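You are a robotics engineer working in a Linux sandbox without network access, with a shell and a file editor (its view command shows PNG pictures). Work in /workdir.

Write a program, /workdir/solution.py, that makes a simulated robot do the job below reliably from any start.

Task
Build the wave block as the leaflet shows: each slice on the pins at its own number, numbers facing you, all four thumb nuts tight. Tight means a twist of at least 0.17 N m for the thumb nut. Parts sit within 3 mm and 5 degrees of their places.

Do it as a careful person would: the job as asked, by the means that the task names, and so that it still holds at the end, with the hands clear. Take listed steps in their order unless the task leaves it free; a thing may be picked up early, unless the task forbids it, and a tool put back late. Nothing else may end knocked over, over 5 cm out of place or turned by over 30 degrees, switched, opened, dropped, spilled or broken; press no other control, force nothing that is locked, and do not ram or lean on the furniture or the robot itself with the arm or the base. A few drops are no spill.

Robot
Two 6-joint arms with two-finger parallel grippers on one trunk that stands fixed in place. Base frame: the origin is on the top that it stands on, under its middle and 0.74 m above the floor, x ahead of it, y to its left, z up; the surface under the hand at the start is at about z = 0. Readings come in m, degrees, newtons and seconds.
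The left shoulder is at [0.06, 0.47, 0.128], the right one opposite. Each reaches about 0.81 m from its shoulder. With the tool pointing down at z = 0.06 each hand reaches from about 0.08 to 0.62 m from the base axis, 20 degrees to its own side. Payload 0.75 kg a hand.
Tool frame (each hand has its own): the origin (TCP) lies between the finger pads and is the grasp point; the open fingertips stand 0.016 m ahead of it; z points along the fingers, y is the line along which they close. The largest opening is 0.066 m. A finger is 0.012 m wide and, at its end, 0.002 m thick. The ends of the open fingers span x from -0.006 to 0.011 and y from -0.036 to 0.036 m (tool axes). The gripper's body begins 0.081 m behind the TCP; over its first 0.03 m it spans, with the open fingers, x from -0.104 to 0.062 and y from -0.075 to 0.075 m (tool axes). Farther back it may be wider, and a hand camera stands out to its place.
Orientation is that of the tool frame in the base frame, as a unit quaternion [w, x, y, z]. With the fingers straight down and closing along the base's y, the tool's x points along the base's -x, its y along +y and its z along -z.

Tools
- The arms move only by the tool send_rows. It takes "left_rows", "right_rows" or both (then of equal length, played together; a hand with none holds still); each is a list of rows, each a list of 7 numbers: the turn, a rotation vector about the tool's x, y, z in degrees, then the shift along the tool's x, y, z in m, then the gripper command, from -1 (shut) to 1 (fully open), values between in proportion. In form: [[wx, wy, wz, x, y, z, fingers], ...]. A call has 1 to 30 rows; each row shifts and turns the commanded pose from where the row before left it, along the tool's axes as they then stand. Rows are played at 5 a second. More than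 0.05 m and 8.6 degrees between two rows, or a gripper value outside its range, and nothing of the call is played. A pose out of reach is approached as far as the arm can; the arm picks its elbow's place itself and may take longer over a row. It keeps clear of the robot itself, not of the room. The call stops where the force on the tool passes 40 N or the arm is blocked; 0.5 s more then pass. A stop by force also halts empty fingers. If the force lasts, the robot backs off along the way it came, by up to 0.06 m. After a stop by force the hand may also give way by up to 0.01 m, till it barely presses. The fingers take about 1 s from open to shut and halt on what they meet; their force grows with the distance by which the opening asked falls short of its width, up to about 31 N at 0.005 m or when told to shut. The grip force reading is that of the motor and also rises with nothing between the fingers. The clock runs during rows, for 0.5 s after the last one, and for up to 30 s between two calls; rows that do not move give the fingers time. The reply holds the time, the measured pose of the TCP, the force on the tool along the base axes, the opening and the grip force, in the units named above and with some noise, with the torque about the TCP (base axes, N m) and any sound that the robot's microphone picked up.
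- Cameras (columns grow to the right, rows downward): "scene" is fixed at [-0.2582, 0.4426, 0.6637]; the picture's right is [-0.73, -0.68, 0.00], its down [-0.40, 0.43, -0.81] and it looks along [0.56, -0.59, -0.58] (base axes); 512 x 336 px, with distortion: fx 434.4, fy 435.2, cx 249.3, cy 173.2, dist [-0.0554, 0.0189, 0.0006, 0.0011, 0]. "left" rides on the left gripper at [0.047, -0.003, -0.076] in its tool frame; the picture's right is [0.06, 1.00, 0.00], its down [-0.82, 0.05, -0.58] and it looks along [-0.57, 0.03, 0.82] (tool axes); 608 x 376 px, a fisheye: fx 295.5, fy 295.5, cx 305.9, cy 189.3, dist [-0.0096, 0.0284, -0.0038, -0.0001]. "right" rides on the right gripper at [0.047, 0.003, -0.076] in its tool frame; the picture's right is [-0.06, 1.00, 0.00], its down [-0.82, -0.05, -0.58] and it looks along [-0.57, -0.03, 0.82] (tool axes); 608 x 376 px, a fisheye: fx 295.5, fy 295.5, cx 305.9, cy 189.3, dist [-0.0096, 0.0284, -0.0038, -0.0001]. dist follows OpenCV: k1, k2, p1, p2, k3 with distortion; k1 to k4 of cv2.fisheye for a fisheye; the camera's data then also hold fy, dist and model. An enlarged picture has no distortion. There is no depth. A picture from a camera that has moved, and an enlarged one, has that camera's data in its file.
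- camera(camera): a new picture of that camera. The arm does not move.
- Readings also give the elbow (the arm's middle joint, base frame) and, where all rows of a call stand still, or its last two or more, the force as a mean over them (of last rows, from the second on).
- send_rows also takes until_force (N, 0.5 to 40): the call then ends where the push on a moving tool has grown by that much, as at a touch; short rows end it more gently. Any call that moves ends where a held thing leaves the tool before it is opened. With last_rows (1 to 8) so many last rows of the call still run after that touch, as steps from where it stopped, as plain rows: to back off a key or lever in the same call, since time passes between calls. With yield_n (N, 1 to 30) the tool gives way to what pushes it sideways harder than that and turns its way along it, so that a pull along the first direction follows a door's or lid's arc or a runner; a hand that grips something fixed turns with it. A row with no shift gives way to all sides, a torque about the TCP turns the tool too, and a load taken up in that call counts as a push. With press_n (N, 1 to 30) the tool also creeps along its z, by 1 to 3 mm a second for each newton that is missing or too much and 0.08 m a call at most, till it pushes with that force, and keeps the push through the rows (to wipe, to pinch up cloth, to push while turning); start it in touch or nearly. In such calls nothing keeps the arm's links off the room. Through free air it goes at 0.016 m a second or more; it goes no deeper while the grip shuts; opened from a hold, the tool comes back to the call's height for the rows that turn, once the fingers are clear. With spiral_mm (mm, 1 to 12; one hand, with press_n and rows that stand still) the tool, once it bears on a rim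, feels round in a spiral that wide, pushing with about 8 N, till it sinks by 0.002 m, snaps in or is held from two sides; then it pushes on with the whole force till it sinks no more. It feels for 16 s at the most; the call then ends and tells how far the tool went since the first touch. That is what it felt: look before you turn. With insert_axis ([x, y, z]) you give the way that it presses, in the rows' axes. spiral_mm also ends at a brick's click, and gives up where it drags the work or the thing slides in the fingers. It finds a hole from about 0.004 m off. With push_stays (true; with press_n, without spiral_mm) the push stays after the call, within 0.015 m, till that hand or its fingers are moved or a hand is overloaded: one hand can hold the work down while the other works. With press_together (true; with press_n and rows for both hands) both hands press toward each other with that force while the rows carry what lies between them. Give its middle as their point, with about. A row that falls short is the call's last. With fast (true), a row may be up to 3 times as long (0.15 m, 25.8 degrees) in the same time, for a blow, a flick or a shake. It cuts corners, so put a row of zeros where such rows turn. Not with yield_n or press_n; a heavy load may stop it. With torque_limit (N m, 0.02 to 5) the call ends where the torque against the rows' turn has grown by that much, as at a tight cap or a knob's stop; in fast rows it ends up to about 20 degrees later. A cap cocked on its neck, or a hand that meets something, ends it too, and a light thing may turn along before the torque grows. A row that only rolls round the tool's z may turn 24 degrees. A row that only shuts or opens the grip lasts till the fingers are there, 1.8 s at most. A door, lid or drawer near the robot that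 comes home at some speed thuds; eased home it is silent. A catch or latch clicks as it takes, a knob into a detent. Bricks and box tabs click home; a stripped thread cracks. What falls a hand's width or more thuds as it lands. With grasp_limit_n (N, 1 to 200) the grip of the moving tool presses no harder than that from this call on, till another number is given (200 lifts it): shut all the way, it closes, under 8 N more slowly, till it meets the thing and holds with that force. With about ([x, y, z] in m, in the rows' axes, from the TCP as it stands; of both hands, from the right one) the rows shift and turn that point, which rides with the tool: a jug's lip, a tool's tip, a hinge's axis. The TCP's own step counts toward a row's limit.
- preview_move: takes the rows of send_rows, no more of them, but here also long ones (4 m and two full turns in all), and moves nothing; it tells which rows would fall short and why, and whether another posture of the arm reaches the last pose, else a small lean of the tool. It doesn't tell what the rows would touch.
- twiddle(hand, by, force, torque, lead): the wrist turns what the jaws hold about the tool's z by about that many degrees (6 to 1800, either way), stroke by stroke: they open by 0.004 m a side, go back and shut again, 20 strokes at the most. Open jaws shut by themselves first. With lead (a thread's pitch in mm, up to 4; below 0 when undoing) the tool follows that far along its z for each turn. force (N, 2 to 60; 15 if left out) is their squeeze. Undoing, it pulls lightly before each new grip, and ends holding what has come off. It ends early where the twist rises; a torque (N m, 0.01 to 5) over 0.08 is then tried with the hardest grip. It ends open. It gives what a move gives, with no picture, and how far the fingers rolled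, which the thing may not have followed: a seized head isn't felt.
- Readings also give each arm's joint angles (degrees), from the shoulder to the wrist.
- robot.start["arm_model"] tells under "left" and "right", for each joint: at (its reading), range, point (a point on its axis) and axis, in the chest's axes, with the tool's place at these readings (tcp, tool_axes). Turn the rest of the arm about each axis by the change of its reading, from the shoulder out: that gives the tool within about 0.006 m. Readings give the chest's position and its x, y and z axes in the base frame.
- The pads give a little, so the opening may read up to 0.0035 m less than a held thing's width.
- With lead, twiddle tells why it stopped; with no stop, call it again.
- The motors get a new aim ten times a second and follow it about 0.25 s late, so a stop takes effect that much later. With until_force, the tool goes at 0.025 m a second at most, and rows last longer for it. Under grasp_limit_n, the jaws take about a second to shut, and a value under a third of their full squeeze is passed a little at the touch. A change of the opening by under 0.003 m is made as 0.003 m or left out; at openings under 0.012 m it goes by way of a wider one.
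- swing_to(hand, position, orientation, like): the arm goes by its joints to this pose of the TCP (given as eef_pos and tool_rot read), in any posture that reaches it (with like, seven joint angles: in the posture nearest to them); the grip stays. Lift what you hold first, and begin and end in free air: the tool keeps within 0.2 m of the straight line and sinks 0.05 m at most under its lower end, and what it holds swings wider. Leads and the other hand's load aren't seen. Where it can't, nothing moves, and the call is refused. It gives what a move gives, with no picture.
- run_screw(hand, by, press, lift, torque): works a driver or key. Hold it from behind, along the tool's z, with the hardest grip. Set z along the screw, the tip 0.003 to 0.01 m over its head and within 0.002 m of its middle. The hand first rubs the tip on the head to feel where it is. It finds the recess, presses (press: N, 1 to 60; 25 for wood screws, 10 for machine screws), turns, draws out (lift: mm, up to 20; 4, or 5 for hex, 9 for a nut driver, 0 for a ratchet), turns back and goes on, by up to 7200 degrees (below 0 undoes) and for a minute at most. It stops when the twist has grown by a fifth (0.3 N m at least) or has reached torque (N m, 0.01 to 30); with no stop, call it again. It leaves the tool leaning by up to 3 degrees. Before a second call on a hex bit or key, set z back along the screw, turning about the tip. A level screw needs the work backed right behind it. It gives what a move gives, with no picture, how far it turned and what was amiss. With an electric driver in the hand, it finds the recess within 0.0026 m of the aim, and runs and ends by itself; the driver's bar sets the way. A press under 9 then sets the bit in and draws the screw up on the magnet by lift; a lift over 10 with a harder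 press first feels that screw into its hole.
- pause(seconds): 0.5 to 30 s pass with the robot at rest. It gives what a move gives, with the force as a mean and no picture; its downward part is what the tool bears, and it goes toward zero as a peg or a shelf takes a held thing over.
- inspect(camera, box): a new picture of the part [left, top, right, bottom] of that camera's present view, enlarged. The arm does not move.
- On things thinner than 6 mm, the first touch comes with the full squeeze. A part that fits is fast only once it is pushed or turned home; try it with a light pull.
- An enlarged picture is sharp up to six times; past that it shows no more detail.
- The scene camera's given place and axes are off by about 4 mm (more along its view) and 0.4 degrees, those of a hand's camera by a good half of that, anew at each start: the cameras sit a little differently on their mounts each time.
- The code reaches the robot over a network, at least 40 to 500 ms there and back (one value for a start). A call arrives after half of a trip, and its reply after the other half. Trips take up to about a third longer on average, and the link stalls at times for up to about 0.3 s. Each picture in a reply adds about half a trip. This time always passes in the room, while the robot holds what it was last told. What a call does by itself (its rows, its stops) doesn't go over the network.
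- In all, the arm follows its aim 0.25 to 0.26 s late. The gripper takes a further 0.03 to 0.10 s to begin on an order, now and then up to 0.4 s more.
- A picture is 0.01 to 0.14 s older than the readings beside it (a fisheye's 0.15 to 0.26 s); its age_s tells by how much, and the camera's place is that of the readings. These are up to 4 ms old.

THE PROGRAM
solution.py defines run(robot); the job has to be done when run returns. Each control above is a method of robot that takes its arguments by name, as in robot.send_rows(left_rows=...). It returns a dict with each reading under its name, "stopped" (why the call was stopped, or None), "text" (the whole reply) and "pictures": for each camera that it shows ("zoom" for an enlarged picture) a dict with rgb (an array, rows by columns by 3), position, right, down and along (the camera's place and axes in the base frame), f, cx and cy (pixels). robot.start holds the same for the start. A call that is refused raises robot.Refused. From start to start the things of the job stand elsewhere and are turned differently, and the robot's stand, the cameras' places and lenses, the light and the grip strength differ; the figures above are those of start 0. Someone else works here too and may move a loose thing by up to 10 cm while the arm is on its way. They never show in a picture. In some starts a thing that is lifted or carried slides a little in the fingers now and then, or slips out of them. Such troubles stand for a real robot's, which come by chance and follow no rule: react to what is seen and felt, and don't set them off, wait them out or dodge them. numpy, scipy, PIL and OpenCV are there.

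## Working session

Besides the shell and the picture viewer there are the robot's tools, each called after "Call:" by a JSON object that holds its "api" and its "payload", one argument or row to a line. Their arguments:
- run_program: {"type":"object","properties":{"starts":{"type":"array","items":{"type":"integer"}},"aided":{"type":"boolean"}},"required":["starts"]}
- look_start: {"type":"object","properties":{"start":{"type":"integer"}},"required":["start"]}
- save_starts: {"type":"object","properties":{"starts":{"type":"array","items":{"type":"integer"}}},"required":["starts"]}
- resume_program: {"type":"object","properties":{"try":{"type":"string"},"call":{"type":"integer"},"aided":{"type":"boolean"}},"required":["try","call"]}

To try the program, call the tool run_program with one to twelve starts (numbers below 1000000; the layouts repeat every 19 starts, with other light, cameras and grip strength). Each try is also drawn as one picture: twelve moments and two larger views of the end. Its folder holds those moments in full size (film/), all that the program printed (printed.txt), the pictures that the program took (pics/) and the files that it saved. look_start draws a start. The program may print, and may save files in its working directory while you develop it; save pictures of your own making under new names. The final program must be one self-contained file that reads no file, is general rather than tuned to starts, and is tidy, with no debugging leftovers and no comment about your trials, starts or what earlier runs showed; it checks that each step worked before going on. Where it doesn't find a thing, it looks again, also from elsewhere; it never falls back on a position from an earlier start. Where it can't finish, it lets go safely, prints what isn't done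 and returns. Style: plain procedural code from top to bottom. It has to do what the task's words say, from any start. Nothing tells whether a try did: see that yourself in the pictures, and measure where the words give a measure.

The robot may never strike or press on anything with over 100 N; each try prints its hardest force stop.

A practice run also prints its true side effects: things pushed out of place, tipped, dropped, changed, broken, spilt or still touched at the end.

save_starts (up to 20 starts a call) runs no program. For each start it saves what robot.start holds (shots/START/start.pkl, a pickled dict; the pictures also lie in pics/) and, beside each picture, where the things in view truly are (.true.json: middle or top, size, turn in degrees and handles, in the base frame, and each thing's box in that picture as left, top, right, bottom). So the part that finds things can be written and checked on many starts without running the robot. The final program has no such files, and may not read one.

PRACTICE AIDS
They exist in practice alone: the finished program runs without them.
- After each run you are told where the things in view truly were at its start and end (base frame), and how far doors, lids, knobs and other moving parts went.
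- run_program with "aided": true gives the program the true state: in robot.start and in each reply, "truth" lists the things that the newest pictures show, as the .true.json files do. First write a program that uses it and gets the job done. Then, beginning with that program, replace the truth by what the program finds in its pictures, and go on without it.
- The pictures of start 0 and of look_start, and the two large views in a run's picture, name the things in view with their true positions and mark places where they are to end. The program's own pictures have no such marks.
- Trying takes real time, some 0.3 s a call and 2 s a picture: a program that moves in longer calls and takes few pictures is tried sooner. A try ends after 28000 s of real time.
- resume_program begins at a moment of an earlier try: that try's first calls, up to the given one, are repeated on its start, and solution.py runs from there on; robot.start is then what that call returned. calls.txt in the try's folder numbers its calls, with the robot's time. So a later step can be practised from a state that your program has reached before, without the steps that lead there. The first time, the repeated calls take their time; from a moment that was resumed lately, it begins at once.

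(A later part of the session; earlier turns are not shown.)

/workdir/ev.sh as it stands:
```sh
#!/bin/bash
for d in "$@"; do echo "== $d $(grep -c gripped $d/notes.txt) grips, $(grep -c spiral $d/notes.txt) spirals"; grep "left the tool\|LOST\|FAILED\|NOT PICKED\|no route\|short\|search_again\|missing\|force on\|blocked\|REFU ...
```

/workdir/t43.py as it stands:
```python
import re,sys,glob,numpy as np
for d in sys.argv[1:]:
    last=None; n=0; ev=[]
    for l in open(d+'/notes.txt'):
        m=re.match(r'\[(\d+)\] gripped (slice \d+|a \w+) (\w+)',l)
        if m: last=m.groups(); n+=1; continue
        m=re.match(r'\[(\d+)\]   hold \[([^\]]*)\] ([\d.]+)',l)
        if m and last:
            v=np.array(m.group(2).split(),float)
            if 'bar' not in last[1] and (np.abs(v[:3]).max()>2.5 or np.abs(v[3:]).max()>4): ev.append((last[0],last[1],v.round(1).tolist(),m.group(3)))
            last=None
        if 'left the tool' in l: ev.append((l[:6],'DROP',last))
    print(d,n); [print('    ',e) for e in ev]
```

Call:
{"api": "run_program", "payload": {
  "starts": [98,114,123,130,131,132,134,136,137,139,142,144]
}}

```text
start 98: the program ran to its end; ended at 1816 s after 962 calls; force stops 0; side effects: none; picture: runs/022_start98/film.png
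truly, at the start (base frame, m): contour slice middle [0.234, -0.349, 0.036], turned -108.0 degrees; contour slice middle [0.26, 0.197, 0.039], turned -100.0 degrees; contour slice middle [0.43, -0.48, 0.039], turned -110.0 degrees; contour slice middle [0.42, 0.154, 0.038], turned -93.0 degrees; contour slice middle [0.333, -0.448, 0.035], turned -77.0 degrees; contour slice middle [0.334, 0.061, 0.031], turned -84.0 degrees; contour slice middle [0.538, 0.162, 0.028], turned -121.0 degrees; contour slice middle [0.427, -0.409, 0.029], turned -119.0 degrees; contour slice middle [0.214, 0.093, 0.033], turned -69.0 degrees; contour slice middle [0.234, -0.512, 0.038], turned -87.0 degrees; contour slice middle [0.466, 0.082, 0.043], turned -54.0 degrees; contour slice middle [0.226, -0.424, 0.046], turned -116.0 degrees; spacer block middle [0.473, -0.061, 0.008], turned -14.0 degrees; clamp bar middle [0.353, -0.132, 0.008], turned -93.0 degrees; spacer block middle [0.466, -0.211, 0.008], turned 165.0 degrees; clamp bar middle [0.407, -0.134, 0.008], turned -86.0 degrees
truly, at the end (base frame, m): contour slice middle [0.275, -0.04, 0.05], turned -89.0 degrees; contour slice middle [0.275, -0.059, 0.053], turned -90.0 degrees; contour slice middle [0.275, -0.078, 0.053], turned -90.0 degrees; contour slice middle [0.275, -0.097, 0.052], turned -90.0 degrees; contour slice middle [0.275, -0.116, 0.049], turned -90.0 degrees; contour slice middle [0.275, -0.135, 0.045], turned -90.0 degrees; contour slice middle [0.275, -0.154, 0.042], turned -90.0 degrees; contour slice middle [0.275, -0.173, 0.043], turned -90.0 degrees; contour slice middle [0.275, -0.192, 0.047], turned -90.0 degrees; contour slice middle [0.275, -0.211, 0.052], turned -90.0 degrees; contour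 slice middle [0.275, -0.23, 0.057], turned -90.0 degrees; contour slice middle [0.275, -0.249, 0.06], turned -90.0 degrees; spacer block middle [0.275, 0.006, 0.021], turned -90.0 degrees; clamp bar middle [0.244, -0.146, 0.036], turned -90.0 degrees; spacer block middle [0.275, -0.295, 0.021], turned -90.0 degrees; clamp bar middle [0.305, -0.145, 0.036], turned -90.0 degrees
The wave block is built and its four nuts are tight.
calls 962 real 1627 cpu 55

start 114: the program ran to its end; ended at 2107 s after 1176 calls; force stops 1, the hardest at 47 N; side effects: none; picture: runs/022_start114/film.png
truly, at the start (base frame, m): contour slice middle [0.249, -0.432, 0.036], turned -83.0 degrees; contour slice middle [0.174, 0.072, 0.039], turned -68.0 degrees; contour slice middle [0.448, -0.496, 0.039], turned -101.0 degrees; contour slice middle [0.372, 0.139, 0.038], turned -89.0 degrees; contour slice middle [0.355, -0.42, 0.035], turned -177.0 degrees; contour slice middle [0.287, 0.071, 0.031], turned 53.0 degrees; contour slice middle [0.451, 0.197, 0.028], turned 111.0 degrees; contour slice middle [0.476, -0.426, 0.029], turned -53.0 degrees; contour slice middle [0.277, 0.174, 0.033], turned -96.0 degrees; contour slice middle [0.275, -0.478, 0.038], turned -93.0 degrees; contour slice middle [0.417, 0.103, 0.043], turned -89.0 degrees; contour slice middle [0.272, -0.385, 0.046], turned -93.0 degrees; spacer block middle [0.403, -0.056, 0.008], turned -176.0 degrees; clamp bar middle [0.315, -0.178, 0.008], turned -84.0 degrees; spacer block middle [0.409, -0.319, 0.008], turned -6.0 degrees; clamp bar middle [0.366, -0.149, 0.008], turned -89.0 degrees
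truly, at the end (base frame, m): contour slice middle [0.225, -0.04, 0.05], turned -90.0 degrees; contour slice middle [0.225, -0.06, 0.053], turned -90.0 degrees; contour slice middle [0.225, -0.078, 0.053], turned -90.0 degrees; contour slice middle [0.225, -0.097, 0.052], turned -90.0 degrees; contour slice middle [0.225, -0.116, 0.049], turned -90.0 degrees; contour slice middle [0.225, -0.135, 0.045], turned -90.0 degrees; contour slice middle [0.225, -0.154, 0.042], turned -90.0 degrees; contour slice middle [0.225, -0.173, 0.043], turned -90.0 degrees; contour slice middle [0.225, -0.192, 0.047], turned -90.0 degrees; contour slice middle [0.225, -0.211, 0.052], turned -90.0 degrees; contour slice middle [0.225, -0.23, 0.057], turned -89.0 degrees; contour slice middle [0.225, -0.249, 0.06], turned -90.0 degrees; spacer block middle [0.224, 0.006, 0.021], turned -90.0 degrees; clamp bar middle [0.194, -0.144, 0.036], turned -90.0 degrees; spacer block middle [0.226, -0.294, 0.021], turned 90.0 degrees; clamp bar middle [0.256, -0.145, 0.036], turned -90.0 degrees
The wave block is built and its four nuts are tight.
calls 1176 real 1883 cpu 60

start 123: the program ran to its end; ended at 2019 s after 1140 calls; force stops 0; side effects: none; picture: runs/022_start123/film.png
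truly, at the start (base frame, m): contour slice middle [0.277, -0.45, 0.036], turned -91.0 degrees; contour slice middle [0.242, 0.239, 0.039], turned -109.0 degrees; contour slice middle [0.487, -0.503, 0.039], turned -82.0 degrees; contour slice middle [0.48, 0.127, 0.038], turned -80.0 degrees; contour slice middle [0.429, -0.381, 0.035], turned -92.0 degrees; contour slice middle [0.388, 0.049, 0.031], turned -2.0 degrees; contour slice middle [0.471, 0.243, 0.028], turned -39.0 degrees; contour slice middle [0.584, -0.432, 0.029], turned 81.0 degrees; contour slice middle [0.231, 0.093, 0.033], turned -104.0 degrees; contour slice middle [0.435, -0.428, 0.038], turned -101.0 degrees; contour slice middle [0.466, 0.068, 0.043], turned -107.0 degrees; contour slice middle [0.31, -0.384, 0.046], turned -95.0 degrees; spacer block middle [0.475, -0.073, 0.008], turned -7.0 degrees; clamp bar middle [0.346, -0.184, 0.008], turned -85.0 degrees; spacer block middle [0.451, -0.262, 0.008], turned 170.0 degrees; clamp bar middle [0.407, -0.186, 0.008], turned -89.0 degrees
truly, at the end (base frame, m): contour slice middle [0.275, -0.04, 0.05], turned -90.0 degrees; contour slice middle [0.275, -0.059, 0.053], turned -90.0 degrees; contour slice middle [0.275, -0.078, 0.053], turned -90.0 degrees; contour slice middle [0.275, -0.097, 0.052], turned -90.0 degrees; contour slice middle [0.275, -0.116, 0.049], turned -90.0 degrees; contour slice middle [0.275, -0.135, 0.045], turned -90.0 degrees; contour slice middle [0.275, -0.154, 0.042], turned -90.0 degrees; contour slice middle [0.275, -0.173, 0.043], turned -90.0 degrees; contour slice middle [0.275, -0.193, 0.047], turned -90.0 degrees; contour slice middle [0.275, -0.212, 0.052], turned -90.0 degrees; contour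 slice middle [0.275, -0.231, 0.057], turned -90.0 degrees; contour slice middle [0.275, -0.249, 0.06], turned -90.0 degrees; spacer block middle [0.274, 0.006, 0.021], turned -90.0 degrees; clamp bar middle [0.306, -0.144, 0.036], turned -90.0 degrees; spacer block middle [0.275, -0.296, 0.021], turned 90.0 degrees; clamp bar middle [0.244, -0.145, 0.036], turned -90.0 degrees
The wave block is built and its four nuts are tight.
calls 1140 real 1801 cpu 61

start 130: the program ran to its end; ended at 1601 s after 969 calls; force stops 0; side effects: none; picture: runs/022_start130/film.png
truly, at the start (base frame, m): contour slice middle [0.31, -0.461, 0.036], turned -93.0 degrees; contour slice middle [0.224, 0.204, 0.039], turned -85.0 degrees; contour slice middle [0.42, -0.472, 0.039], turned -96.0 degrees; contour slice middle [0.433, 0.154, 0.038], turned -97.0 degrees; contour slice middle [0.403, -0.364, 0.035], turned -93.0 degrees; contour slice middle [0.313, 0.104, 0.031], turned -120.0 degrees; contour slice middle [0.553, 0.21, 0.028], turned 161.0 degrees; contour slice middle [0.514, -0.383, 0.029], turned -153.0 degrees; contour slice middle [0.332, 0.176, 0.033], turned -108.0 degrees; contour slice middle [0.304, -0.515, 0.038], turned -96.0 degrees; contour slice middle [0.437, 0.074, 0.043], turned -90.0 degrees; contour slice middle [0.28, -0.379, 0.046], turned -91.0 degrees; spacer block middle [0.472, -0.08, 0.008], turned -176.0 degrees; clamp bar middle [0.348, -0.173, 0.008], turned -95.0 degrees; spacer block middle [0.473, -0.259, 0.008], turned 19.0 degrees; clamp bar middle [0.414, -0.157, 0.008], turned -87.0 degrees
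truly, at the end (base frame, m): contour slice middle [0.275, -0.04, 0.05], turned -90.0 degrees; contour slice middle [0.275, -0.059, 0.053], turned -90.0 degrees; contour slice middle [0.275, -0.078, 0.053], turned -90.0 degrees; contour slice middle [0.275, -0.097, 0.052], turned -90.0 degrees; contour slice middle [0.275, -0.116, 0.049], turned -90.0 degrees; contour slice middle [0.275, -0.135, 0.045], turned -90.0 degrees; contour slice middle [0.275, -0.154, 0.042], turned -90.0 degrees; contour slice middle [0.275, -0.173, 0.043], turned -90.0 degrees; contour slice middle [0.275, -0.192, 0.047], turned -90.0 degrees; contour slice middle [0.275, -0.211, 0.052], turned -90.0 degrees; contour slice middle [0.275, -0.23, 0.057], turned -90.0 degrees; contour slice middle [0.275, -0.249, 0.06], turned -90.0 degrees; spacer block middle [0.275, 0.006, 0.021], turned 90.0 degrees; clamp bar middle [0.306, -0.144, 0.036], turned -90.0 degrees; spacer block middle [0.275, -0.295, 0.021], turned -90.0 degrees; clamp bar middle [0.245, -0.144, 0.036], turned -90.0 degrees
The wave block is built and its four nuts are tight.
calls 969 real 1459 cpu 55

start 131: the program ran to its end; ended at 1750 s after 958 calls; force stops 0; side effects: none; picture: runs/022_start131/film.png
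truly, at the start (base frame, m): contour slice middle [0.325, -0.448, 0.036], turned -100.0 degrees; contour slice middle [0.339, 0.2, 0.039], turned -78.0 degrees; contour slice middle [0.44, -0.385, 0.039], turned -89.0 degrees; contour slice middle [0.471, 0.123, 0.038], turned -81.0 degrees; contour slice middle [0.462, -0.348, 0.035], turned -94.0 degrees; contour slice middle [0.3, 0.065, 0.031], turned 114.0 degrees; contour slice middle [0.547, 0.228, 0.028], turned 132.0 degrees; contour slice middle [0.459, -0.468, 0.029], turned -87.0 degrees; contour slice middle [0.346, 0.126, 0.033], turned -104.0 degrees; contour slice middle [0.355, -0.516, 0.038], turned -80.0 degrees; contour slice middle [0.422, 0.065, 0.043], turned -107.0 degrees; contour slice middle [0.302, -0.381, 0.046], turned -105.0 degrees; spacer block middle [0.475, -0.056, 0.008], turned 22.0 degrees; clamp bar middle [0.359, -0.182, 0.008], turned -93.0 degrees; spacer block middle [0.491, -0.26, 0.008], turned 10.0 degrees; clamp bar middle [0.42, -0.148, 0.008], turned -92.0 degrees
truly, at the end (base frame, m): contour slice middle [0.275, -0.04, 0.05], turned -90.0 degrees; contour slice middle [0.275, -0.059, 0.053], turned -90.0 degrees; contour slice middle [0.275, -0.078, 0.053], turned -89.0 degrees; contour slice middle [0.275, -0.098, 0.052], turned -90.0 degrees; contour slice middle [0.275, -0.117, 0.049], turned -90.0 degrees; contour slice middle [0.275, -0.135, 0.045], turned -90.0 degrees; contour slice middle [0.275, -0.155, 0.042], turned -90.0 degrees; contour slice middle [0.275, -0.173, 0.043], turned -90.0 degrees; contour slice middle [0.275, -0.192, 0.047], turned -90.0 degrees; contour slice middle [0.275, -0.212, 0.052], turned -90.0 degrees; contour slice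 middle [0.275, -0.231, 0.057], turned -90.0 degrees; contour slice middle [0.275, -0.249, 0.06], turned -90.0 degrees; spacer block middle [0.274, 0.006, 0.021], turned 90.0 degrees; clamp bar middle [0.244, -0.145, 0.036], turned -90.0 degrees; spacer block middle [0.276, -0.295, 0.021], turned -90.0 degrees; clamp bar middle [0.305, -0.145, 0.036], turned -90.0 degrees
The wave block is built and its four nuts are tight.
calls 958 real 1595 cpu 53

start 132: the program ran to its end; ended at 1692 s after 951 calls; force stops 0; side effects: none; picture: runs/022_start132/film.png
truly, at the start (base frame, m): contour slice middle [0.292, -0.428, 0.036], turned -83.0 degrees; contour slice middle [0.31, 0.234, 0.039], turned -94.0 degrees; contour slice middle [0.48, -0.509, 0.039], turned -107.0 degrees; contour slice middle [0.504, 0.133, 0.038], turned -114.0 degrees; contour slice middle [0.456, -0.362, 0.035], turned 107.0 degrees; contour slice middle [0.35, 0.127, 0.031], turned -75.0 degrees; contour slice middle [0.367, 0.181, 0.028], turned -77.0 degrees; contour slice middle [0.363, -0.476, 0.029], turned -91.0 degrees; contour slice middle [0.191, 0.156, 0.033], turned -90.0 degrees; contour slice middle [0.267, -0.505, 0.038], turned -109.0 degrees; contour slice middle [0.441, 0.078, 0.043], turned -95.0 degrees; contour slice middle [0.349, -0.372, 0.046], turned -92.0 degrees; spacer block middle [0.471, -0.025, 0.008], turned 142.0 degrees; clamp bar middle [0.338, -0.108, 0.008], turned -88.0 degrees; spacer block middle [0.46, -0.251, 0.008], turned 153.0 degrees; clamp bar middle [0.395, -0.152, 0.008], turned -86.0 degrees
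truly, at the end (base frame, m): contour slice middle [0.275, -0.04, 0.05], turned -90.0 degrees; contour slice middle [0.275, -0.059, 0.053], turned -90.0 degrees; contour slice middle [0.275, -0.078, 0.053], turned -90.0 degrees; contour slice middle [0.275, -0.097, 0.052], turned -90.0 degrees; contour slice middle [0.275, -0.116, 0.049], turned -90.0 degrees; contour slice middle [0.275, -0.135, 0.045], turned -90.0 degrees; contour slice middle [0.275, -0.154, 0.042], turned -90.0 degrees; contour slice middle [0.275, -0.173, 0.043], turned -90.0 degrees; contour slice middle [0.275, -0.192, 0.047], turned -90.0 degrees; contour slice middle [0.275, -0.211, 0.052], turned -90.0 degrees; contour slice middle [0.275, -0.23, 0.057], turned -90.0 degrees; contour slice middle [0.275, -0.249, 0.06], turned -90.0 degrees; spacer block middle [0.276, 0.006, 0.021], turned 90.0 degrees; clamp bar middle [0.305, -0.146, 0.036], turned -90.0 degrees; spacer block middle [0.275, -0.295, 0.021], turned -90.0 degrees; clamp bar middle [0.245, -0.145, 0.036], turned -90.0 degrees
The wave block is built and its four nuts are tight.
calls 951 real 1490 cpu 46

start 134: the program ran to its end; ended at 1639 s after 974 calls; force stops 0; side effects: none; picture: runs/022_start134/film.png
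truly, at the start (base frame, m): contour slice middle [0.442, -0.373, 0.036], turned -99.0 degrees; contour slice middle [0.291, 0.213, 0.039], turned -116.0 degrees; contour slice middle [0.56, -0.416, 0.039], turned -88.0 degrees; contour slice middle [0.444, 0.19, 0.038], turned -91.0 degrees; contour slice middle [0.341, -0.34, 0.035], turned 96.0 degrees; contour slice middle [0.3, 0.113, 0.031], turned -83.0 degrees; contour slice middle [0.622, 0.116, 0.028], turned 30.0 degrees; contour slice middle [0.305, -0.436, 0.029], turned -97.0 degrees; contour slice middle [0.413, 0.15, 0.033], turned -90.0 degrees; contour slice middle [0.259, -0.512, 0.038], turned -95.0 degrees; contour slice middle [0.44, 0.094, 0.043], turned -90.0 degrees; contour slice middle [0.227, -0.371, 0.046], turned -97.0 degrees; spacer block middle [0.47, 0.019, 0.008], turned -28.0 degrees; clamp bar middle [0.399, -0.136, 0.008], turned -90.0 degrees; spacer block middle [0.476, -0.217, 0.008], turned 8.0 degrees; clamp bar middle [0.347, -0.102, 0.008], turned -87.0 degrees
truly, at the end (base frame, m): contour slice middle [0.275, -0.04, 0.05], turned -90.0 degrees; contour slice middle [0.275, -0.059, 0.053], turned -90.0 degrees; contour slice middle [0.275, -0.078, 0.053], turned -90.0 degrees; contour slice middle [0.275, -0.097, 0.052], turned -90.0 degrees; contour slice middle [0.275, -0.116, 0.049], turned -90.0 degrees; contour slice middle [0.275, -0.135, 0.045], turned -90.0 degrees; contour slice middle [0.275, -0.154, 0.042], turned -90.0 degrees; contour slice middle [0.275, -0.173, 0.043], turned -90.0 degrees; contour slice middle [0.275, -0.193, 0.047], turned -90.0 degrees; contour slice middle [0.275, -0.211, 0.052], turned -90.0 degrees; contour slice middle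 [0.275, -0.23, 0.057], turned -90.0 degrees; contour slice middle [0.275, -0.249, 0.06], turned -90.0 degrees; spacer block middle [0.276, 0.005, 0.021], turned -91.0 degrees; clamp bar middle [0.306, -0.144, 0.036], turned -90.0 degrees; spacer block middle [0.275, -0.295, 0.021], turned -90.0 degrees; clamp bar middle [0.245, -0.144, 0.036], turned -90.0 degrees
The wave block is built and its four nuts are tight.
calls 974 real 1499 cpu 50

start 136: the program ran to its end; ended at 2145 s after 1149 calls; force stops 0; side effects: none; picture: runs/022_start136/film.png
truly, at the start (base frame, m): contour slice middle [0.234, -0.349, 0.036], turned -108.0 degrees; contour slice middle [0.26, 0.197, 0.039], turned -100.0 degrees; contour slice middle [0.43, -0.48, 0.039], turned -110.0 degrees; contour slice middle [0.42, 0.153, 0.038], turned -93.0 degrees; contour slice middle [0.333, -0.448, 0.035], turned -77.0 degrees; contour slice middle [0.334, 0.061, 0.031], turned -84.0 degrees; contour slice middle [0.538, 0.162, 0.028], turned -121.0 degrees; contour slice middle [0.427, -0.409, 0.029], turned -119.0 degrees; contour slice middle [0.214, 0.092, 0.033], turned -69.0 degrees; contour slice middle [0.234, -0.512, 0.038], turned -87.0 degrees; contour slice middle [0.466, 0.082, 0.043], turned -54.0 degrees; contour slice middle [0.226, -0.424, 0.046], turned -116.0 degrees; spacer block middle [0.473, -0.061, 0.008], turned -14.0 degrees; clamp bar middle [0.353, -0.132, 0.008], turned -93.0 degrees; spacer block middle [0.466, -0.211, 0.008], turned 164.0 degrees; clamp bar middle [0.407, -0.134, 0.008], turned -86.0 degrees
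truly, at the end (base frame, m): contour slice middle [0.275, -0.041, 0.05], turned -90.0 degrees; contour slice middle [0.275, -0.059, 0.053], turned -90.0 degrees; contour slice middle [0.275, -0.078, 0.053], turned -90.0 degrees; contour slice middle [0.275, -0.097, 0.052], turned -90.0 degrees; contour slice middle [0.275, -0.116, 0.049], turned -90.0 degrees; contour slice middle [0.275, -0.135, 0.045], turned -90.0 degrees; contour slice middle [0.275, -0.154, 0.042], turned -90.0 degrees; contour slice middle [0.275, -0.173, 0.043], turned -90.0 degrees; contour slice middle [0.275, -0.193, 0.047], turned -90.0 degrees; contour slice middle [0.275, -0.211, 0.052], turned -90.0 degrees; contour slice middle [0.275, -0.23, 0.057], turned -90.0 degrees; contour slice middle [0.275, -0.249, 0.06], turned -90.0 degrees; spacer block middle [0.276, 0.006, 0.021], turned -90.0 degrees; clamp bar middle [0.245, -0.144, 0.036], turned -90.0 degrees; spacer block middle [0.275, -0.295, 0.021], turned -90.0 degrees; clamp bar middle [0.306, -0.145, 0.036], turned -90.0 degrees
The wave block is built and its four nuts are tight.
calls 1149 real 1906 cpu 70

start 137: the program ran to its end; ended at 1936 s after 1073 calls; force stops 0; side effects: none; picture: runs/022_start137/film.png
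truly, at the start (base frame, m): contour slice middle [0.293, -0.4, 0.036], turned -74.0 degrees; contour slice middle [0.349, 0.225, 0.039], turned -106.0 degrees; contour slice middle [0.507, -0.481, 0.039], turned -96.0 degrees; contour slice middle [0.445, 0.139, 0.038], turned -109.0 degrees; contour slice middle [0.49, -0.362, 0.035], turned -2.0 degrees; contour slice middle [0.323, 0.135, 0.031], turned -67.0 degrees; contour slice middle [0.54, 0.177, 0.028], turned -154.0 degrees; contour slice middle [0.382, -0.495, 0.029], turned -98.0 degrees; contour slice middle [0.22, 0.066, 0.033], turned -59.0 degrees; contour slice middle [0.248, -0.506, 0.038], turned -75.0 degrees; contour slice middle [0.447, 0.047, 0.043], turned -87.0 degrees; contour slice middle [0.4, -0.377, 0.046], turned -114.0 degrees; spacer block middle [0.472, -0.137, 0.008], turned -10.0 degrees; clamp bar middle [0.374, -0.169, 0.008], turned -87.0 degrees; spacer block middle [0.477, -0.252, 0.008], turned 0.0 degrees; clamp bar middle [0.427, -0.156, 0.008], turned -91.0 degrees
truly, at the end (base frame, m): contour slice middle [0.275, -0.04, 0.05], turned -90.0 degrees; contour slice middle [0.275, -0.059, 0.053], turned -90.0 degrees; contour slice middle [0.275, -0.078, 0.053], turned -90.0 degrees; contour slice middle [0.275, -0.097, 0.052], turned -90.0 degrees; contour slice middle [0.275, -0.116, 0.049], turned -90.0 degrees; contour slice middle [0.275, -0.135, 0.045], turned -90.0 degrees; contour slice middle [0.275, -0.154, 0.042], turned -90.0 degrees; contour slice middle [0.275, -0.173, 0.043], turned -90.0 degrees; contour slice middle [0.275, -0.193, 0.047], turned -90.0 degrees; contour slice middle [0.275, -0.212, 0.052], turned -90.0 degrees; contour slice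 middle [0.275, -0.23, 0.057], turned -90.0 degrees; contour slice middle [0.275, -0.249, 0.06], turned -90.0 degrees; spacer block middle [0.275, 0.005, 0.021], turned 90.0 degrees; clamp bar middle [0.244, -0.144, 0.036], turned -90.0 degrees; spacer block middle [0.274, -0.295, 0.021], turned 90.0 degrees; clamp bar middle [0.306, -0.144, 0.036], turned -90.0 degrees
The wave block is built and its four nuts are tight.
calls 1073 real 1691 cpu 66

start 139: the program ran to its end; ended at 1522 s after 917 calls; force stops 0; side effects: none; picture: runs/022_start139/film.png
truly, at the start (base frame, m): contour slice middle [0.284, -0.419, 0.036], turned -56.0 degrees; contour slice middle [0.383, 0.23, 0.039], turned -60.0 degrees; contour slice middle [0.436, -0.506, 0.039], turned -78.0 degrees; contour slice middle [0.436, 0.161, 0.038], turned -115.0 degrees; contour slice middle [0.443, -0.341, 0.035], turned -75.0 degrees; contour slice middle [0.253, 0.062, 0.031], turned 111.0 degrees; contour slice middle [0.488, 0.288, 0.028], turned 136.0 degrees; contour slice middle [0.428, -0.421, 0.029], turned -104.0 degrees; contour slice middle [0.252, 0.124, 0.033], turned -107.0 degrees; contour slice middle [0.332, -0.473, 0.038], turned -92.0 degrees; contour slice middle [0.504, 0.097, 0.043], turned -84.0 degrees; contour slice middle [0.297, -0.352, 0.046], turned -79.0 degrees; spacer block middle [0.459, -0.076, 0.008], turned -26.0 degrees; clamp bar middle [0.359, -0.153, 0.008], turned -89.0 degrees; spacer block middle [0.472, -0.196, 0.008], turned 10.0 degrees; clamp bar middle [0.403, -0.108, 0.008], turned -89.0 degrees
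truly, at the end (base frame, m): contour slice middle [0.275, -0.04, 0.05], turned -90.0 degrees; contour slice middle [0.275, -0.059, 0.053], turned -90.0 degrees; contour slice middle [0.275, -0.078, 0.053], turned -90.0 degrees; contour slice middle [0.275, -0.097, 0.052], turned -90.0 degrees; contour slice middle [0.275, -0.116, 0.049], turned -90.0 degrees; contour slice middle [0.275, -0.135, 0.045], turned -90.0 degrees; contour slice middle [0.275, -0.155, 0.042], turned -90.0 degrees; contour slice middle [0.275, -0.173, 0.043], turned -90.0 degrees; contour slice middle [0.275, -0.192, 0.047], turned -90.0 degrees; contour slice middle [0.275, -0.211, 0.052], turned -90.0 degrees; contour slice middle [0.275, -0.23, 0.057], turned -90.0 degrees; contour slice middle [0.275, -0.249, 0.06], turned -90.0 degrees; spacer block middle [0.275, 0.005, 0.021], turned -90.0 degrees; clamp bar middle [0.245, -0.145, 0.036], turned -90.0 degrees; spacer block middle [0.276, -0.295, 0.021], turned -89.0 degrees; clamp bar middle [0.306, -0.144, 0.036], turned -90.0 degrees
The wave block is built and its four nuts are tight.
calls 917 real 1407 cpu 50

start 142: the program ran to its end; ended at 1570 s after 975 calls; force stops 0; side effects: none; picture: runs/022_start142/film.png
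truly, at the start (base frame, m): contour slice middle [0.277, -0.45, 0.036], turned -91.0 degrees; contour slice middle [0.242, 0.239, 0.039], turned -109.0 degrees; contour slice middle [0.487, -0.503, 0.039], turned -82.0 degrees; contour slice middle [0.48, 0.127, 0.038], turned -80.0 degrees; contour slice middle [0.429, -0.381, 0.035], turned -92.0 degrees; contour slice middle [0.388, 0.049, 0.031], turned -2.0 degrees; contour slice middle [0.471, 0.243, 0.028], turned -39.0 degrees; contour slice middle [0.584, -0.432, 0.029], turned 81.0 degrees; contour slice middle [0.231, 0.093, 0.033], turned -104.0 degrees; contour slice middle [0.435, -0.428, 0.038], turned -101.0 degrees; contour slice middle [0.466, 0.068, 0.043], turned -107.0 degrees; contour slice middle [0.31, -0.384, 0.046], turned -95.0 degrees; spacer block middle [0.475, -0.073, 0.008], turned -7.0 degrees; clamp bar middle [0.346, -0.184, 0.008], turned -85.0 degrees; spacer block middle [0.451, -0.262, 0.008], turned 170.0 degrees; clamp bar middle [0.407, -0.186, 0.008], turned -89.0 degrees
truly, at the end (base frame, m): contour slice middle [0.275, -0.04, 0.05], turned -90.0 degrees; contour slice middle [0.275, -0.06, 0.053], turned -90.0 degrees; contour slice middle [0.275, -0.078, 0.053], turned -90.0 degrees; contour slice middle [0.275, -0.097, 0.052], turned -90.0 degrees; contour slice middle [0.275, -0.116, 0.049], turned -90.0 degrees; contour slice middle [0.275, -0.135, 0.045], turned -90.0 degrees; contour slice middle [0.275, -0.154, 0.042], turned -90.0 degrees; contour slice middle [0.275, -0.173, 0.043], turned -90.0 degrees; contour slice middle [0.275, -0.192, 0.047], turned -90.0 degrees; contour slice middle [0.275, -0.211, 0.052], turned -90.0 degrees; contour slice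 middle [0.275, -0.23, 0.057], turned -90.0 degrees; contour slice middle [0.275, -0.249, 0.06], turned -90.0 degrees; spacer block middle [0.276, 0.005, 0.021], turned -90.0 degrees; clamp bar middle [0.306, -0.144, 0.036], turned -90.0 degrees; spacer block middle [0.276, -0.294, 0.021], turned 90.0 degrees; clamp bar middle [0.245, -0.144, 0.036], turned -90.0 degrees
The wave block is built and its four nuts are tight.
calls 975 real 1477 cpu 54

start 144: the program ran to its end; ended at 1506 s after 933 calls; force stops 0; side effects: none; picture: runs/022_start144/film.png
truly, at the start (base frame, m): contour slice middle [0.296, -0.504, 0.036], turned -111.0 degrees; contour slice middle [0.364, 0.167, 0.039], turned -102.0 degrees; contour slice middle [0.525, -0.531, 0.039], turned -73.0 degrees; contour slice middle [0.455, 0.079, 0.038], turned -102.0 degrees; contour slice middle [0.439, -0.413, 0.035], turned 106.0 degrees; contour slice middle [0.262, 0.021, 0.031], turned -96.0 degrees; contour slice middle [0.503, 0.173, 0.028], turned -147.0 degrees; contour slice middle [0.431, -0.467, 0.029], turned -92.0 degrees; contour slice middle [0.329, 0.082, 0.033], turned -101.0 degrees; contour slice middle [0.415, -0.558, 0.038], turned -86.0 degrees; contour slice middle [0.459, 0.023, 0.043], turned -84.0 degrees; contour slice middle [0.335, -0.416, 0.046], turned -90.0 degrees; spacer block middle [0.463, -0.101, 0.008], turned -3.0 degrees; clamp bar middle [0.347, -0.227, 0.008], turned -95.0 degrees; spacer block middle [0.464, -0.277, 0.008], turned 0.0 degrees; clamp bar middle [0.408, -0.18, 0.008], turned 97.0 degrees
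truly, at the end (base frame, m): contour slice middle [0.275, -0.09, 0.05], turned -90.0 degrees; contour slice middle [0.275, -0.109, 0.053], turned -90.0 degrees; contour slice middle [0.275, -0.128, 0.053], turned -90.0 degrees; contour slice middle [0.275, -0.147, 0.052], turned -90.0 degrees; contour slice middle [0.275, -0.166, 0.049], turned -90.0 degrees; contour slice middle [0.275, -0.185, 0.045], turned -90.0 degrees; contour slice middle [0.275, -0.204, 0.042], turned -90.0 degrees; contour slice middle [0.275, -0.223, 0.043], turned -90.0 degrees; contour slice middle [0.275, -0.242, 0.047], turned -90.0 degrees; contour slice middle [0.275, -0.261, 0.052], turned -90.0 degrees; contour slice middle [0.275, -0.28, 0.057], turned -90.0 degrees; contour slice middle [0.275, -0.299, 0.06], turned -90.0 degrees; spacer block middle [0.275, -0.044, 0.021], turned 90.0 degrees; clamp bar middle [0.306, -0.194, 0.036], turned -90.0 degrees; spacer block middle [0.276, -0.345, 0.021], turned -90.0 degrees; clamp bar middle [0.245, -0.195, 0.036], turned 90.0 degrees
The wave block is built and its four nuts are tight.
calls 933 real 1419 cpu 59
```

```bash
cd /workdir && N=16 W=170 ./ev.sh runs/022_*; python3 t43.py runs/022_* | head -60
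```

```text
== runs/022_start114 33 grips, 4 spirals
[56] found {'slice': 12, 'spacer': 2, 'bar': 2, 'nut': 4} [8, 9]
[56] missing {'slice': 0, 'spacer': 0, 'bar': 0, 'nut': 0} [[0.21 0.36]
[112] short right hand : row 1 (row 1: the arm can't take that pose from this posture; short by 0.0 m and 3.0 degrees) right joints allow a turn about the tool's z of
[280] NOT PICKED slice 9 True
[326] NOT PICKED slice 10 True
[381] stopped: stopped in row 5 (right hand): the force on the tool passed its limit at 47 N 
[381] FAILED slice 11 [(0.0432, [0.225, -0.224, 0.119])]
[389] NOT PICKED slice 11 True
[398] search_again [0.14 0.1 ] False 4 [('slice 11', 0, [0.131, 0.096], 0.84)]
[484] NOT PICKED a spacer True
[492] search_again [ 0.41 -0.32] False 4 [('a spacer', 0, [0.406, -0.403], 0.91)]
[798] stopped: stopped in row 5 (right hand): the held thing left the tool
== runs/022_start123 37 grips, 4 spirals
[56] found {'slice': 12, 'spacer': 2, 'bar': 2, 'nut': 4} [9, 9]
[56] missing {'slice': 0, 'spacer': 0, 'bar': 0, 'nut': 0} [[ 0.25  0.36]
[242] short right hand : row 5 (row 5: the arm is stretched; short by 0.009 m and 3.0 degrees) right joints allow a turn about the tool's z of: [70.0, -270.0] chest p
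[242] NOT PICKED slice 8 False
[419] plan a bar [ 0.35 -0.18] cost inf
[446] plan a bar [ 0.35 -0.18] cost inf
[446] plan a bar [ 0.35 -0.18] cost inf
[446] slide 2.30 [array([0.02988492, 0.00262504]), [('right', 0, np.float64(-0.153))]]
[592] stopped: stopped in row 5 (right hand): the held thing left the tool
[592] FAILED a nut [(0.0, [0.202, -0.34, 0.059])]
[594] LOST a nut [ 0.2  -0.34  0.04] 0
[603] search_again [ 0.2  -0.34] False 4 [('a nut', 2, [0.206, -0.39], 0.87)]
[603] missing {'nut': 0} [[ 0.67 -0.58]
[823] NOT PICKED a nut True
[843] stopped: stopped in row 6 (right hand): the held thing left the tool
[843] FAILED a nut [(0.0, [0.153, -0.021, 0.081])]
== runs/022_start130 28 grips, 3 spirals
[56] found {'slice': 12, 'spacer': 2, 'bar': 2, 'nut': 4} [9, 9]
[56] missing {'slice': 0, 'spacer': 0, 'bar': 0, 'nut': 0} [[ 0.26  0.36]
[476] NOT PICKED a nut True
[484] search_again [0.1  0.09] False 4 [('a nut', 0, [0.182, 0.147], 0.76)]
== runs/022_start131 25 grips, 5 spirals
[56] found {'slice': 12, 'spacer': 2, 'bar': 2, 'nut': 4} [9, 9]
[56] missing {'slice': 0, 'spacer': 0, 'bar': 0, 'nut': 0} [[ 0.25  0.36]
[669] stopped: stopped in row 5 (right hand): the held thing left the tool
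== runs/022_start132 30 grips, 1 spirals
[0] no route left [0.29 0.   0.23] [0.32 0.47 0.27]
[4] no route right [ 0.21 -0.1   0.23] [ 0.3  -0.06  0.23]
[4] no route right [ 0.21 -0.1   0.23] [ 0.28 -0.12  0.22]
[51] found {'slice': 12, 'spacer': 2, 'bar': 2, 'nut': 4} [9, 7]
[51] missing {'slice': 0, 'spacer': 0, 'bar': 0, 'nut': 0} [[ 0.25  0.36]
[397] plan a bar [ 0.34 -0.11] cost inf
[427] plan a bar [ 0.33 -0.11] cost inf
[427] plan a bar [ 0.33 -0.11] cost inf
[427] slide inf None
[436] search_again [ 0.33 -0.11] False 4 [('a bar', 0, [0.336, -0.1], 0.93)]
[436] plan a bar [ 0.34 -0.1 ] cost inf
[436] plan a bar [ 0.34 -0.1 ] cost inf
[436] slide 3.35 [array([0.02996909, 0.00136146]), [('left', 0, np.float64(0.153))]]
== runs/022_start134 30 grips, 0 spirals
[56] found {'slice': 12, 'spacer': 2, 'bar': 2, 'nut': 4} [9, 9]
[56] missing {'slice': 0, 'spacer': 0, 'bar': 0, 'nut': 0} [[ 0.71  0.04]
[93] NOT PICKED slice 2 True
== runs/022_start136 34 grips, 6 spirals
[56] found {'slice': 12, 'spacer': 2, 'bar': 2, 'nut': 4} [9, 9]
[56] missing {'slice': 0, 'spacer': 0, 'bar': 0, 'nut': 0} [[ 0.71  0.05]
[500] NOT PICKED a bar True
[509] search_again [ 0.4  -0.14] False 4 [('a bar', 0, [0.441, -0.225], 0.94)]
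[553] short left hand : row 5 (row 5: the arm is stretched; short by 0.003 m and 0.0 degrees) right_eef_pos: [0.3339, -0.4689, 0.2701] right_tool_rot: [0.021, 0.009, 
[554] NOT PICKED a nut False
[887] stopped: stopped in row 6 (right hand): the held thing left the tool
[887] FAILED a nut [(0.0, [0.147, 0.013, 0.06])]
[889] LOST a nut [0.15 0.01 0.04] 0
[900] search_again [0.15 0.01] False 4 [('a nut', 1, [0.114, 0.032], 0.78)]
[900] missing {'nut': 0} [[ 0.26  0.36]
== runs/022_start137 34 grips, 2 spirals
[56] found {'slice': 12, 'spacer': 2, 'bar': 2, 'nut': 4} [9, 9]
[56] missing {'slice': 0, 'spacer': 0, 'bar': 0, 'nut': 0} [[ 0.71  0.07]
[337] short right hand : row 7 (row 7: the arm is stretched; short by 0.01 m and 1.0 degrees) right joints allow a turn about the tool's z of: [210.0, -130.0] chest p
[516] stopped: stopped in row 6 (left hand): the held thing left the tool
[516] FAILED a nut [(0.0, [0.172, 0.01, 0.057])]
[518] LOST a nut [0.17 0.01 0.04] 0
[528] search_again [0.17 0.01] False 4 [('a nut', 2, [0.114, -0.006], 0.84)]
[528] missing {'nut': 0} [[ 0.25  0.43]
== runs/022_start139 26 grips, 0 spirals
[56] found {'slice': 12, 'spacer': 2, 'bar': 2, 'nut': 4} [9, 9]
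[56] missing {'slice': 0, 'spacer': 0, 'bar': 0, 'nut': 0} [[ 0.26  0.36]
[438] NOT PICKED a nut True
[864] stopped: stopped in row 2 (right hand): the held thing left the tool
== runs/022_start142 30 grips, 2 spirals
[56] found {'slice': 12, 'spacer': 2, 'bar': 2, 'nut': 4} [9, 9]
[56] missing {'slice': 0, 'spacer': 0, 'bar': 0, 'nut': 0} [[ 0.71  0.06]
[365] stopped: stopped in row 6 (right hand): the held thing left the tool
[365] FAILED a spacer [(0.0, [0.456, -0.088, 0.068])]
[367] LOST a spacer [ 0.46 -0.06  0.04] 0
[377] search_again [ 0.46 -0.06] False 4 [('a spacer', 0, [0.478, -0.072], 0.82)]
[377] missing {'spacer': 0} [[ 0.71  0.06]
[417] plan a bar [ 0.35 -0.18] cost inf
[447] plan a bar [ 0.35 -0.18] cost inf
[447] plan a bar [ 0.35 -0.18] cost inf
[447] slide 2.32 [array([0.02988675, 0.00260423]), [('right', 0, np.float64(-0.153))]]
== runs/022_start144 27 grips, 0 spirals
[56] found {'slice': 11, 'spacer': 2, 'bar': 2, 'nut': 4} [7, 9]
[56] missing {'slice': 1, 'spacer': 0, 'bar': 0, 'nut': 0} [[ 0.5   0.17]
[64] search_again [0.5  0.17] False 4 [('slice 7', 0, [0.503, 0.172], 0.73)]
[381] plan a bar [ 0.34 -0.23] cost inf
[408] plan a bar [ 0.34 -0.23] cost inf
== runs/022_start98 30 grips, 1 spirals
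[56] found {'slice': 12, 'spacer': 2, 'bar': 2, 'nut': 4} [9, 9]
[56] missing {'slice': 0, 'spacer': 0, 'bar': 0, 'nut': 0} [[ 0.71  0.05]
runs/022_start114 33
     ('377', 'slice 11', [-6.6, 1.6, 7.1, 0.0, -2.9, -0.5], '0.43')
     ('[798] ', 'DROP', None)
runs/022_start123 37
     ('83', 'slice 2', [-0.4, 0.0, -6.3, 0.0, 0.5, 0.0], '0.71')
     ('125', 'slice 4', [0.2, -0.1, -12.0, -0.2, 0.4, 0.0], '0.79')
     ('180', 'slice 6', [-0.9, -0.2, -3.6, 0.0, -0.5, 0.4], '0.68')
     ('193', 'slice 6', [0.5, 0.2, -2.5, 0.0, 1.0, -0.3], '0.74')
     ('301', 'slice 10', [0.5, 0.5, -5.9, 0.4, 0.0, -0.0], '0.72')
     ('323', 'slice 11', [-0.3, -0.3, -5.5, -0.1, 0.5, -0.0], '0.61')
     ('[592] ', 'DROP', ('591', 'a nut', 'right'))
     ('[843] ', 'DROP', ('842', 'a nut', 'right'))
runs/022_start130 28
runs/022_start131 25
     ('342', 'slice 12', [0.5, 1.2, -5.7, -0.2, -2.6, -0.3], '0.60')
     ('[669] ', 'DROP', None)
runs/022_start132 30
runs/022_start134 30
     ('85', 'slice 2', [-0.4, 0.1, -3.0, -0.0, 8.1, 0.1], '0.35')
     ('148', 'slice 4', [0.1, -0.0, -3.8, 0.2, -0.0, 0.2], '0.75')
     ('202', 'slice 6', [-0.6, -0.1, -5.7, 0.0, 2.7, -0.1], '0.68')
     ('254', 'slice 8', [0.6, 0.1, -4.4, -0.1, 0.7, -0.2], '0.70')
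     ('274', 'slice 9', [-0.5, -0.0, -5.5, -0.3, -0.2, 0.0], '0.65')
     ('307', 'slice 10', [0.7, 0.3, -7.4, -0.3, 0.3, 0.1], '0.67')
     ('379', 'a spacer', [0.2, -7.0, -7.5, 8.8, -0.2, 0.5], '0.58')
runs/022_start136 34
     ('123', 'slice 3', [-0.7, 0.2, -7.5, 0.2, -1.1, -0.2], '0.71')
     ('209', 'slice 6', [0.9, 0.1, 2.5, 0.2, 1.2, -0.4], '0.72')
     ('293', 'slice 9', [0.9, 0.2, -3.3, -0.0, 0.2, -0.1], '0.71')
     ('441', 'a spacer', [0.1, 0.2, -1.1, 5.1, -0.0, 0.4], '0.91')
     ('[887] ', 'DROP', ('886', 'a nut', 'right'))
runs/022_start137 34
     ('83', 'slice 2', [-0.5, -0.5, -3.2, 0.1, 0.7, 0.2], '0.63')
     ('422', 'a spacer', [-0.1, 0.6, -2.7, 0.6, -0.1, 0.5], '0.84')
     ('503', 'a nut', [1.1, 1.0, -1.8, 5.1, -5.1, -0.0], '0.64')
     ('[516] ', 'DROP', ('515', 'a nut', 'left'))
runs/022_start139 26
     ('[864] ', 'DROP', None)
runs/022_start142 30
     ('290', 'slice 10', [0.1, 0.2, -3.6, -0.0, 0.4, -0.2], '0.71')
     ('[365] ', 'DROP', ('364', 'a spacer', 'right'))
runs/022_start144 27
runs/022_start98 30
```

View /workdir/runs/022_start114/film.png

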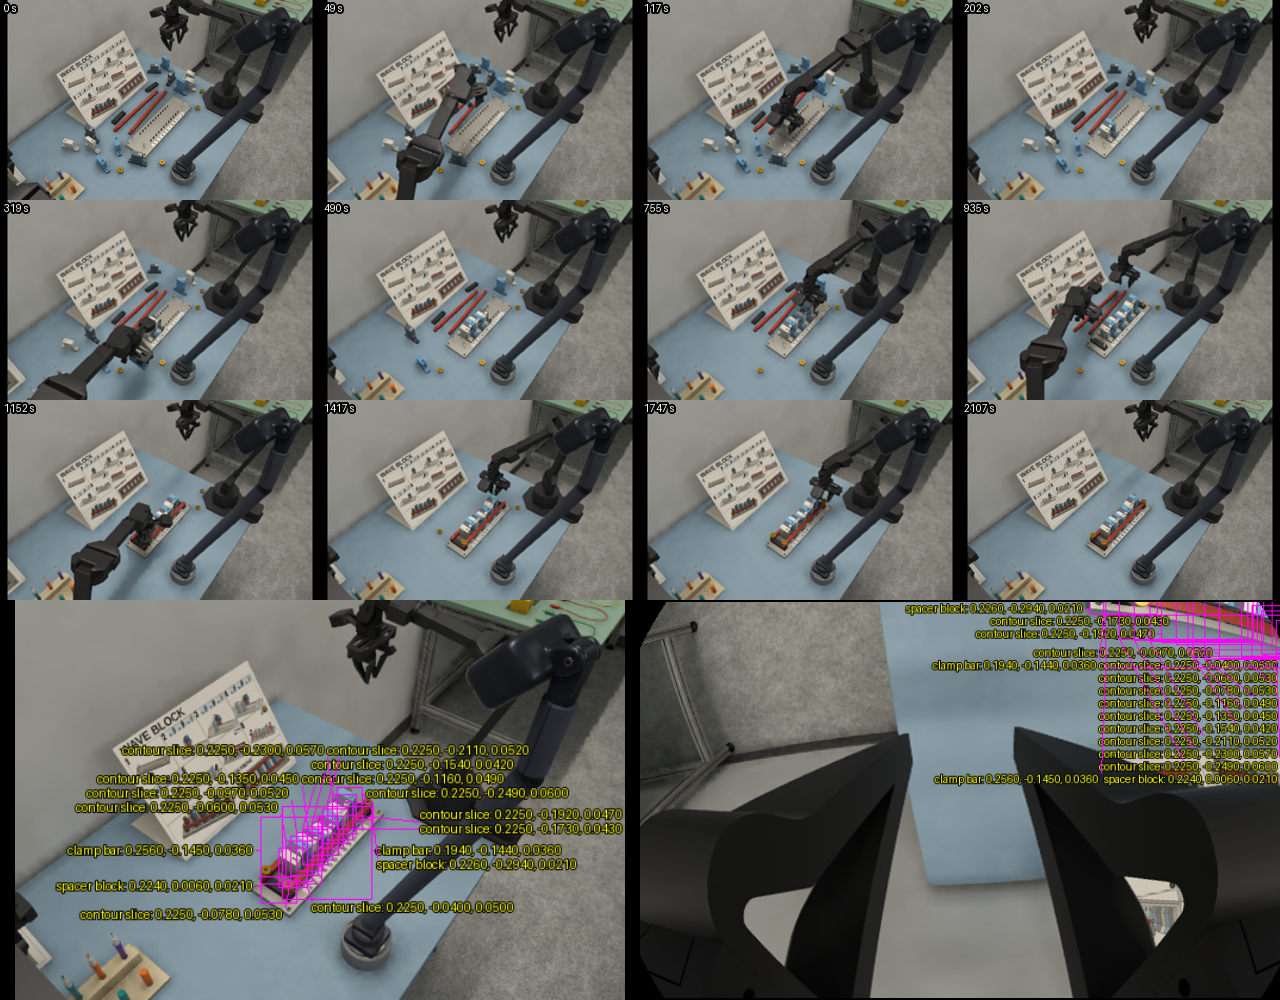

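```bash
cd /workdir && awk -F'[][]' '$2>=362 && $2<=392' runs/022_start114/notes.txt | cut -c1-220; echo; awk -F'[][]' '$2>=0 && $2<=10' runs/022_start132/notes.txt | cut -c1-220; echo;  awk -F'[][]' '$2>=785 && $2<=803' runs/022_start114/notes.txt | cut -c1-200
```

```text
[363]   hold [-0.03  0.1  -0.18  0.04 -0.02  0.23] 0.63 116 [0 0 0]
[365] put slice 11 [0.92 1.01 0.44] [ 1.   0.7 10.7]
[366] plan slice 11 [0.14 0.1 ] cost 2.86 seat [ 0.22 -0.23] [('right', -12, 44)]
[369]   refit a nut [0. 0. 0.] 0.00 0.00 0 0
[369]   refit a nut [ 0.33 -0.1   0.17] 0.10 0.75 80 80
[369]   refit slice 11 [-0.16  1.3   0.03] -0.18 0.80 188 188
[369]   number 11 0.88 best 11 0 [0.43 0.88]
[370]    settle 0 [ 1.89 -0.93  2.66] 0.29
[371]    settle 1 [-0.29 -0.46 -1.92] 0.49
[373]   refit slice 11 [-0.59 -0.85  1.21] 0.02 0.74 155 185
[373]    settle 0 [0.94 2.49 3.47] 0.90
[374]    settle 1 [-0.6   0.35 -1.89] 0.33
[375]    settle 2 [-0.5  -1.57 -1.87] 0.57
[376]    settle 3 [0.01 0.27 1.7 ] 0.19
[377] gripped slice 11 right 42.80 44.00 [ 1.15  0.32  2.61 -0.07  0.43 -0.09]
[378]    settle 0 [ 0.09 -1.79 -3.8 ] 0.20
[379]    settle 1 [ 0.8  -0.77 -2.62] 0.37
[380]    settle 2 [ 0.32 -0.56 -0.51] 0.12
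[381] stopped: stopped in row 5 (right hand): the force on the tool passed its limit at 47 N (the readings are from after the stop); the commanded pose is now the me
[381] FAILED slice 11 [(0.0432, [0.225, -0.224, 0.119])]
[381] checkpoint failed
[384]   hold [-6.6   1.62  7.06  0.02 -2.93 -0.52] 0.43 74 [0.01 0.01 7.  ]
[386] put slice 11 [-0.34  0.88  0.55] [1.7 7.9 0.6]
[387] plan slice 11 [0.14 0.1 ] cost 5.86 seat [ 0.22 -0.23] [('right', -12, 44)]
[389]   refit a nut [0. 0. 0.] 0.00 0.00 0 0
[389]   refit a nut [-0.05  0.37  0.14] 0.07 0.75 80 80
[389]   refit slice 11 [-2.   -5.56  0.05] -0.66 0.32 187 187
[389] NOT PICKED slice 11 True

[0] no route left [0.29 0.   0.23] [0.32 0.47 0.27]
[4] no route right [ 0.21 -0.1   0.23] [ 0.3  -0.06  0.23]
[4] no route right [ 0.21 -0.1   0.23] [ 0.28 -0.12  0.22]

[785]   stroke -49.45 21.40 [1.16 0.87 0.78] 0.10
[786]   back [0.68 0.15 0.68] 1.39
[787] stopped: stopped in row 4 (right hand): the torque grew by the amount asked; the commanded pose is now the measured one
[787]   stroke -71.46 21.40 [1.67 0.82 0.98] -0.24
[788]    settle 0 [1.36 1.24 0.96] 0.50
[789]    settle 1 [-0.39 -0.36 -0.6 ] 0.99
[790]   back [-0.57 -0.78 -0.6 ] -0.40
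[791]    twist -90.58 [ 0.14 -0.14 -0.02] [ 4.4 -2.7  0. ] 20.70 [ 254.22 -300.79   67.38]
[792]    twist -86.76 [ 0.11 -0.14  0.07] [ 5.4 -2.1 -0.4] 20.10 [ 254.5  -301.77   67.28]
[793]    twist -83.45 [ 0.02 -0.21  0.11] [ 2.5 -3.3 -0.5] 19.70 [ 254.85 -302.53   67.39]
[794]    twist -79.33 [ 0.12 -0.18  0.16] [ 4.2 -4.  -0.9] 19.70 [ 255.24 -303.03   67.3 ]
[795]    twist -75.74 [ 0.04 -0.09  0.16] [ 3.1 -6.8  2.8] 19.40 [ 255.21 -304.02   67.3 ]
[797]   back [ 1.17 -0.03  0.57] 1.40
[798] stopped: stopped in row 5 (right hand): the held thing left the tool; the commanded pose is now the measured one
[798]   stroke -52.59 0.00 [  1.76 -11.19   0.03] 0.00
[799]    settle 0 [  2.25 -11.76  -0.08] 2.52
[800]    settle 1 [-0.64  1.   -1.1 ] 0.41
[801]    settle 2 [-0.87 -0.24  0.6 ] 0.33
[802]   back [-0.05  0.16  0.68] -0.08
[803]    twist -90.54 [ 0.17 -0.09 -0.04] [ 3.2  3.2 -0.2] 22.40 [ 252.52 -299.65   67.39]
```

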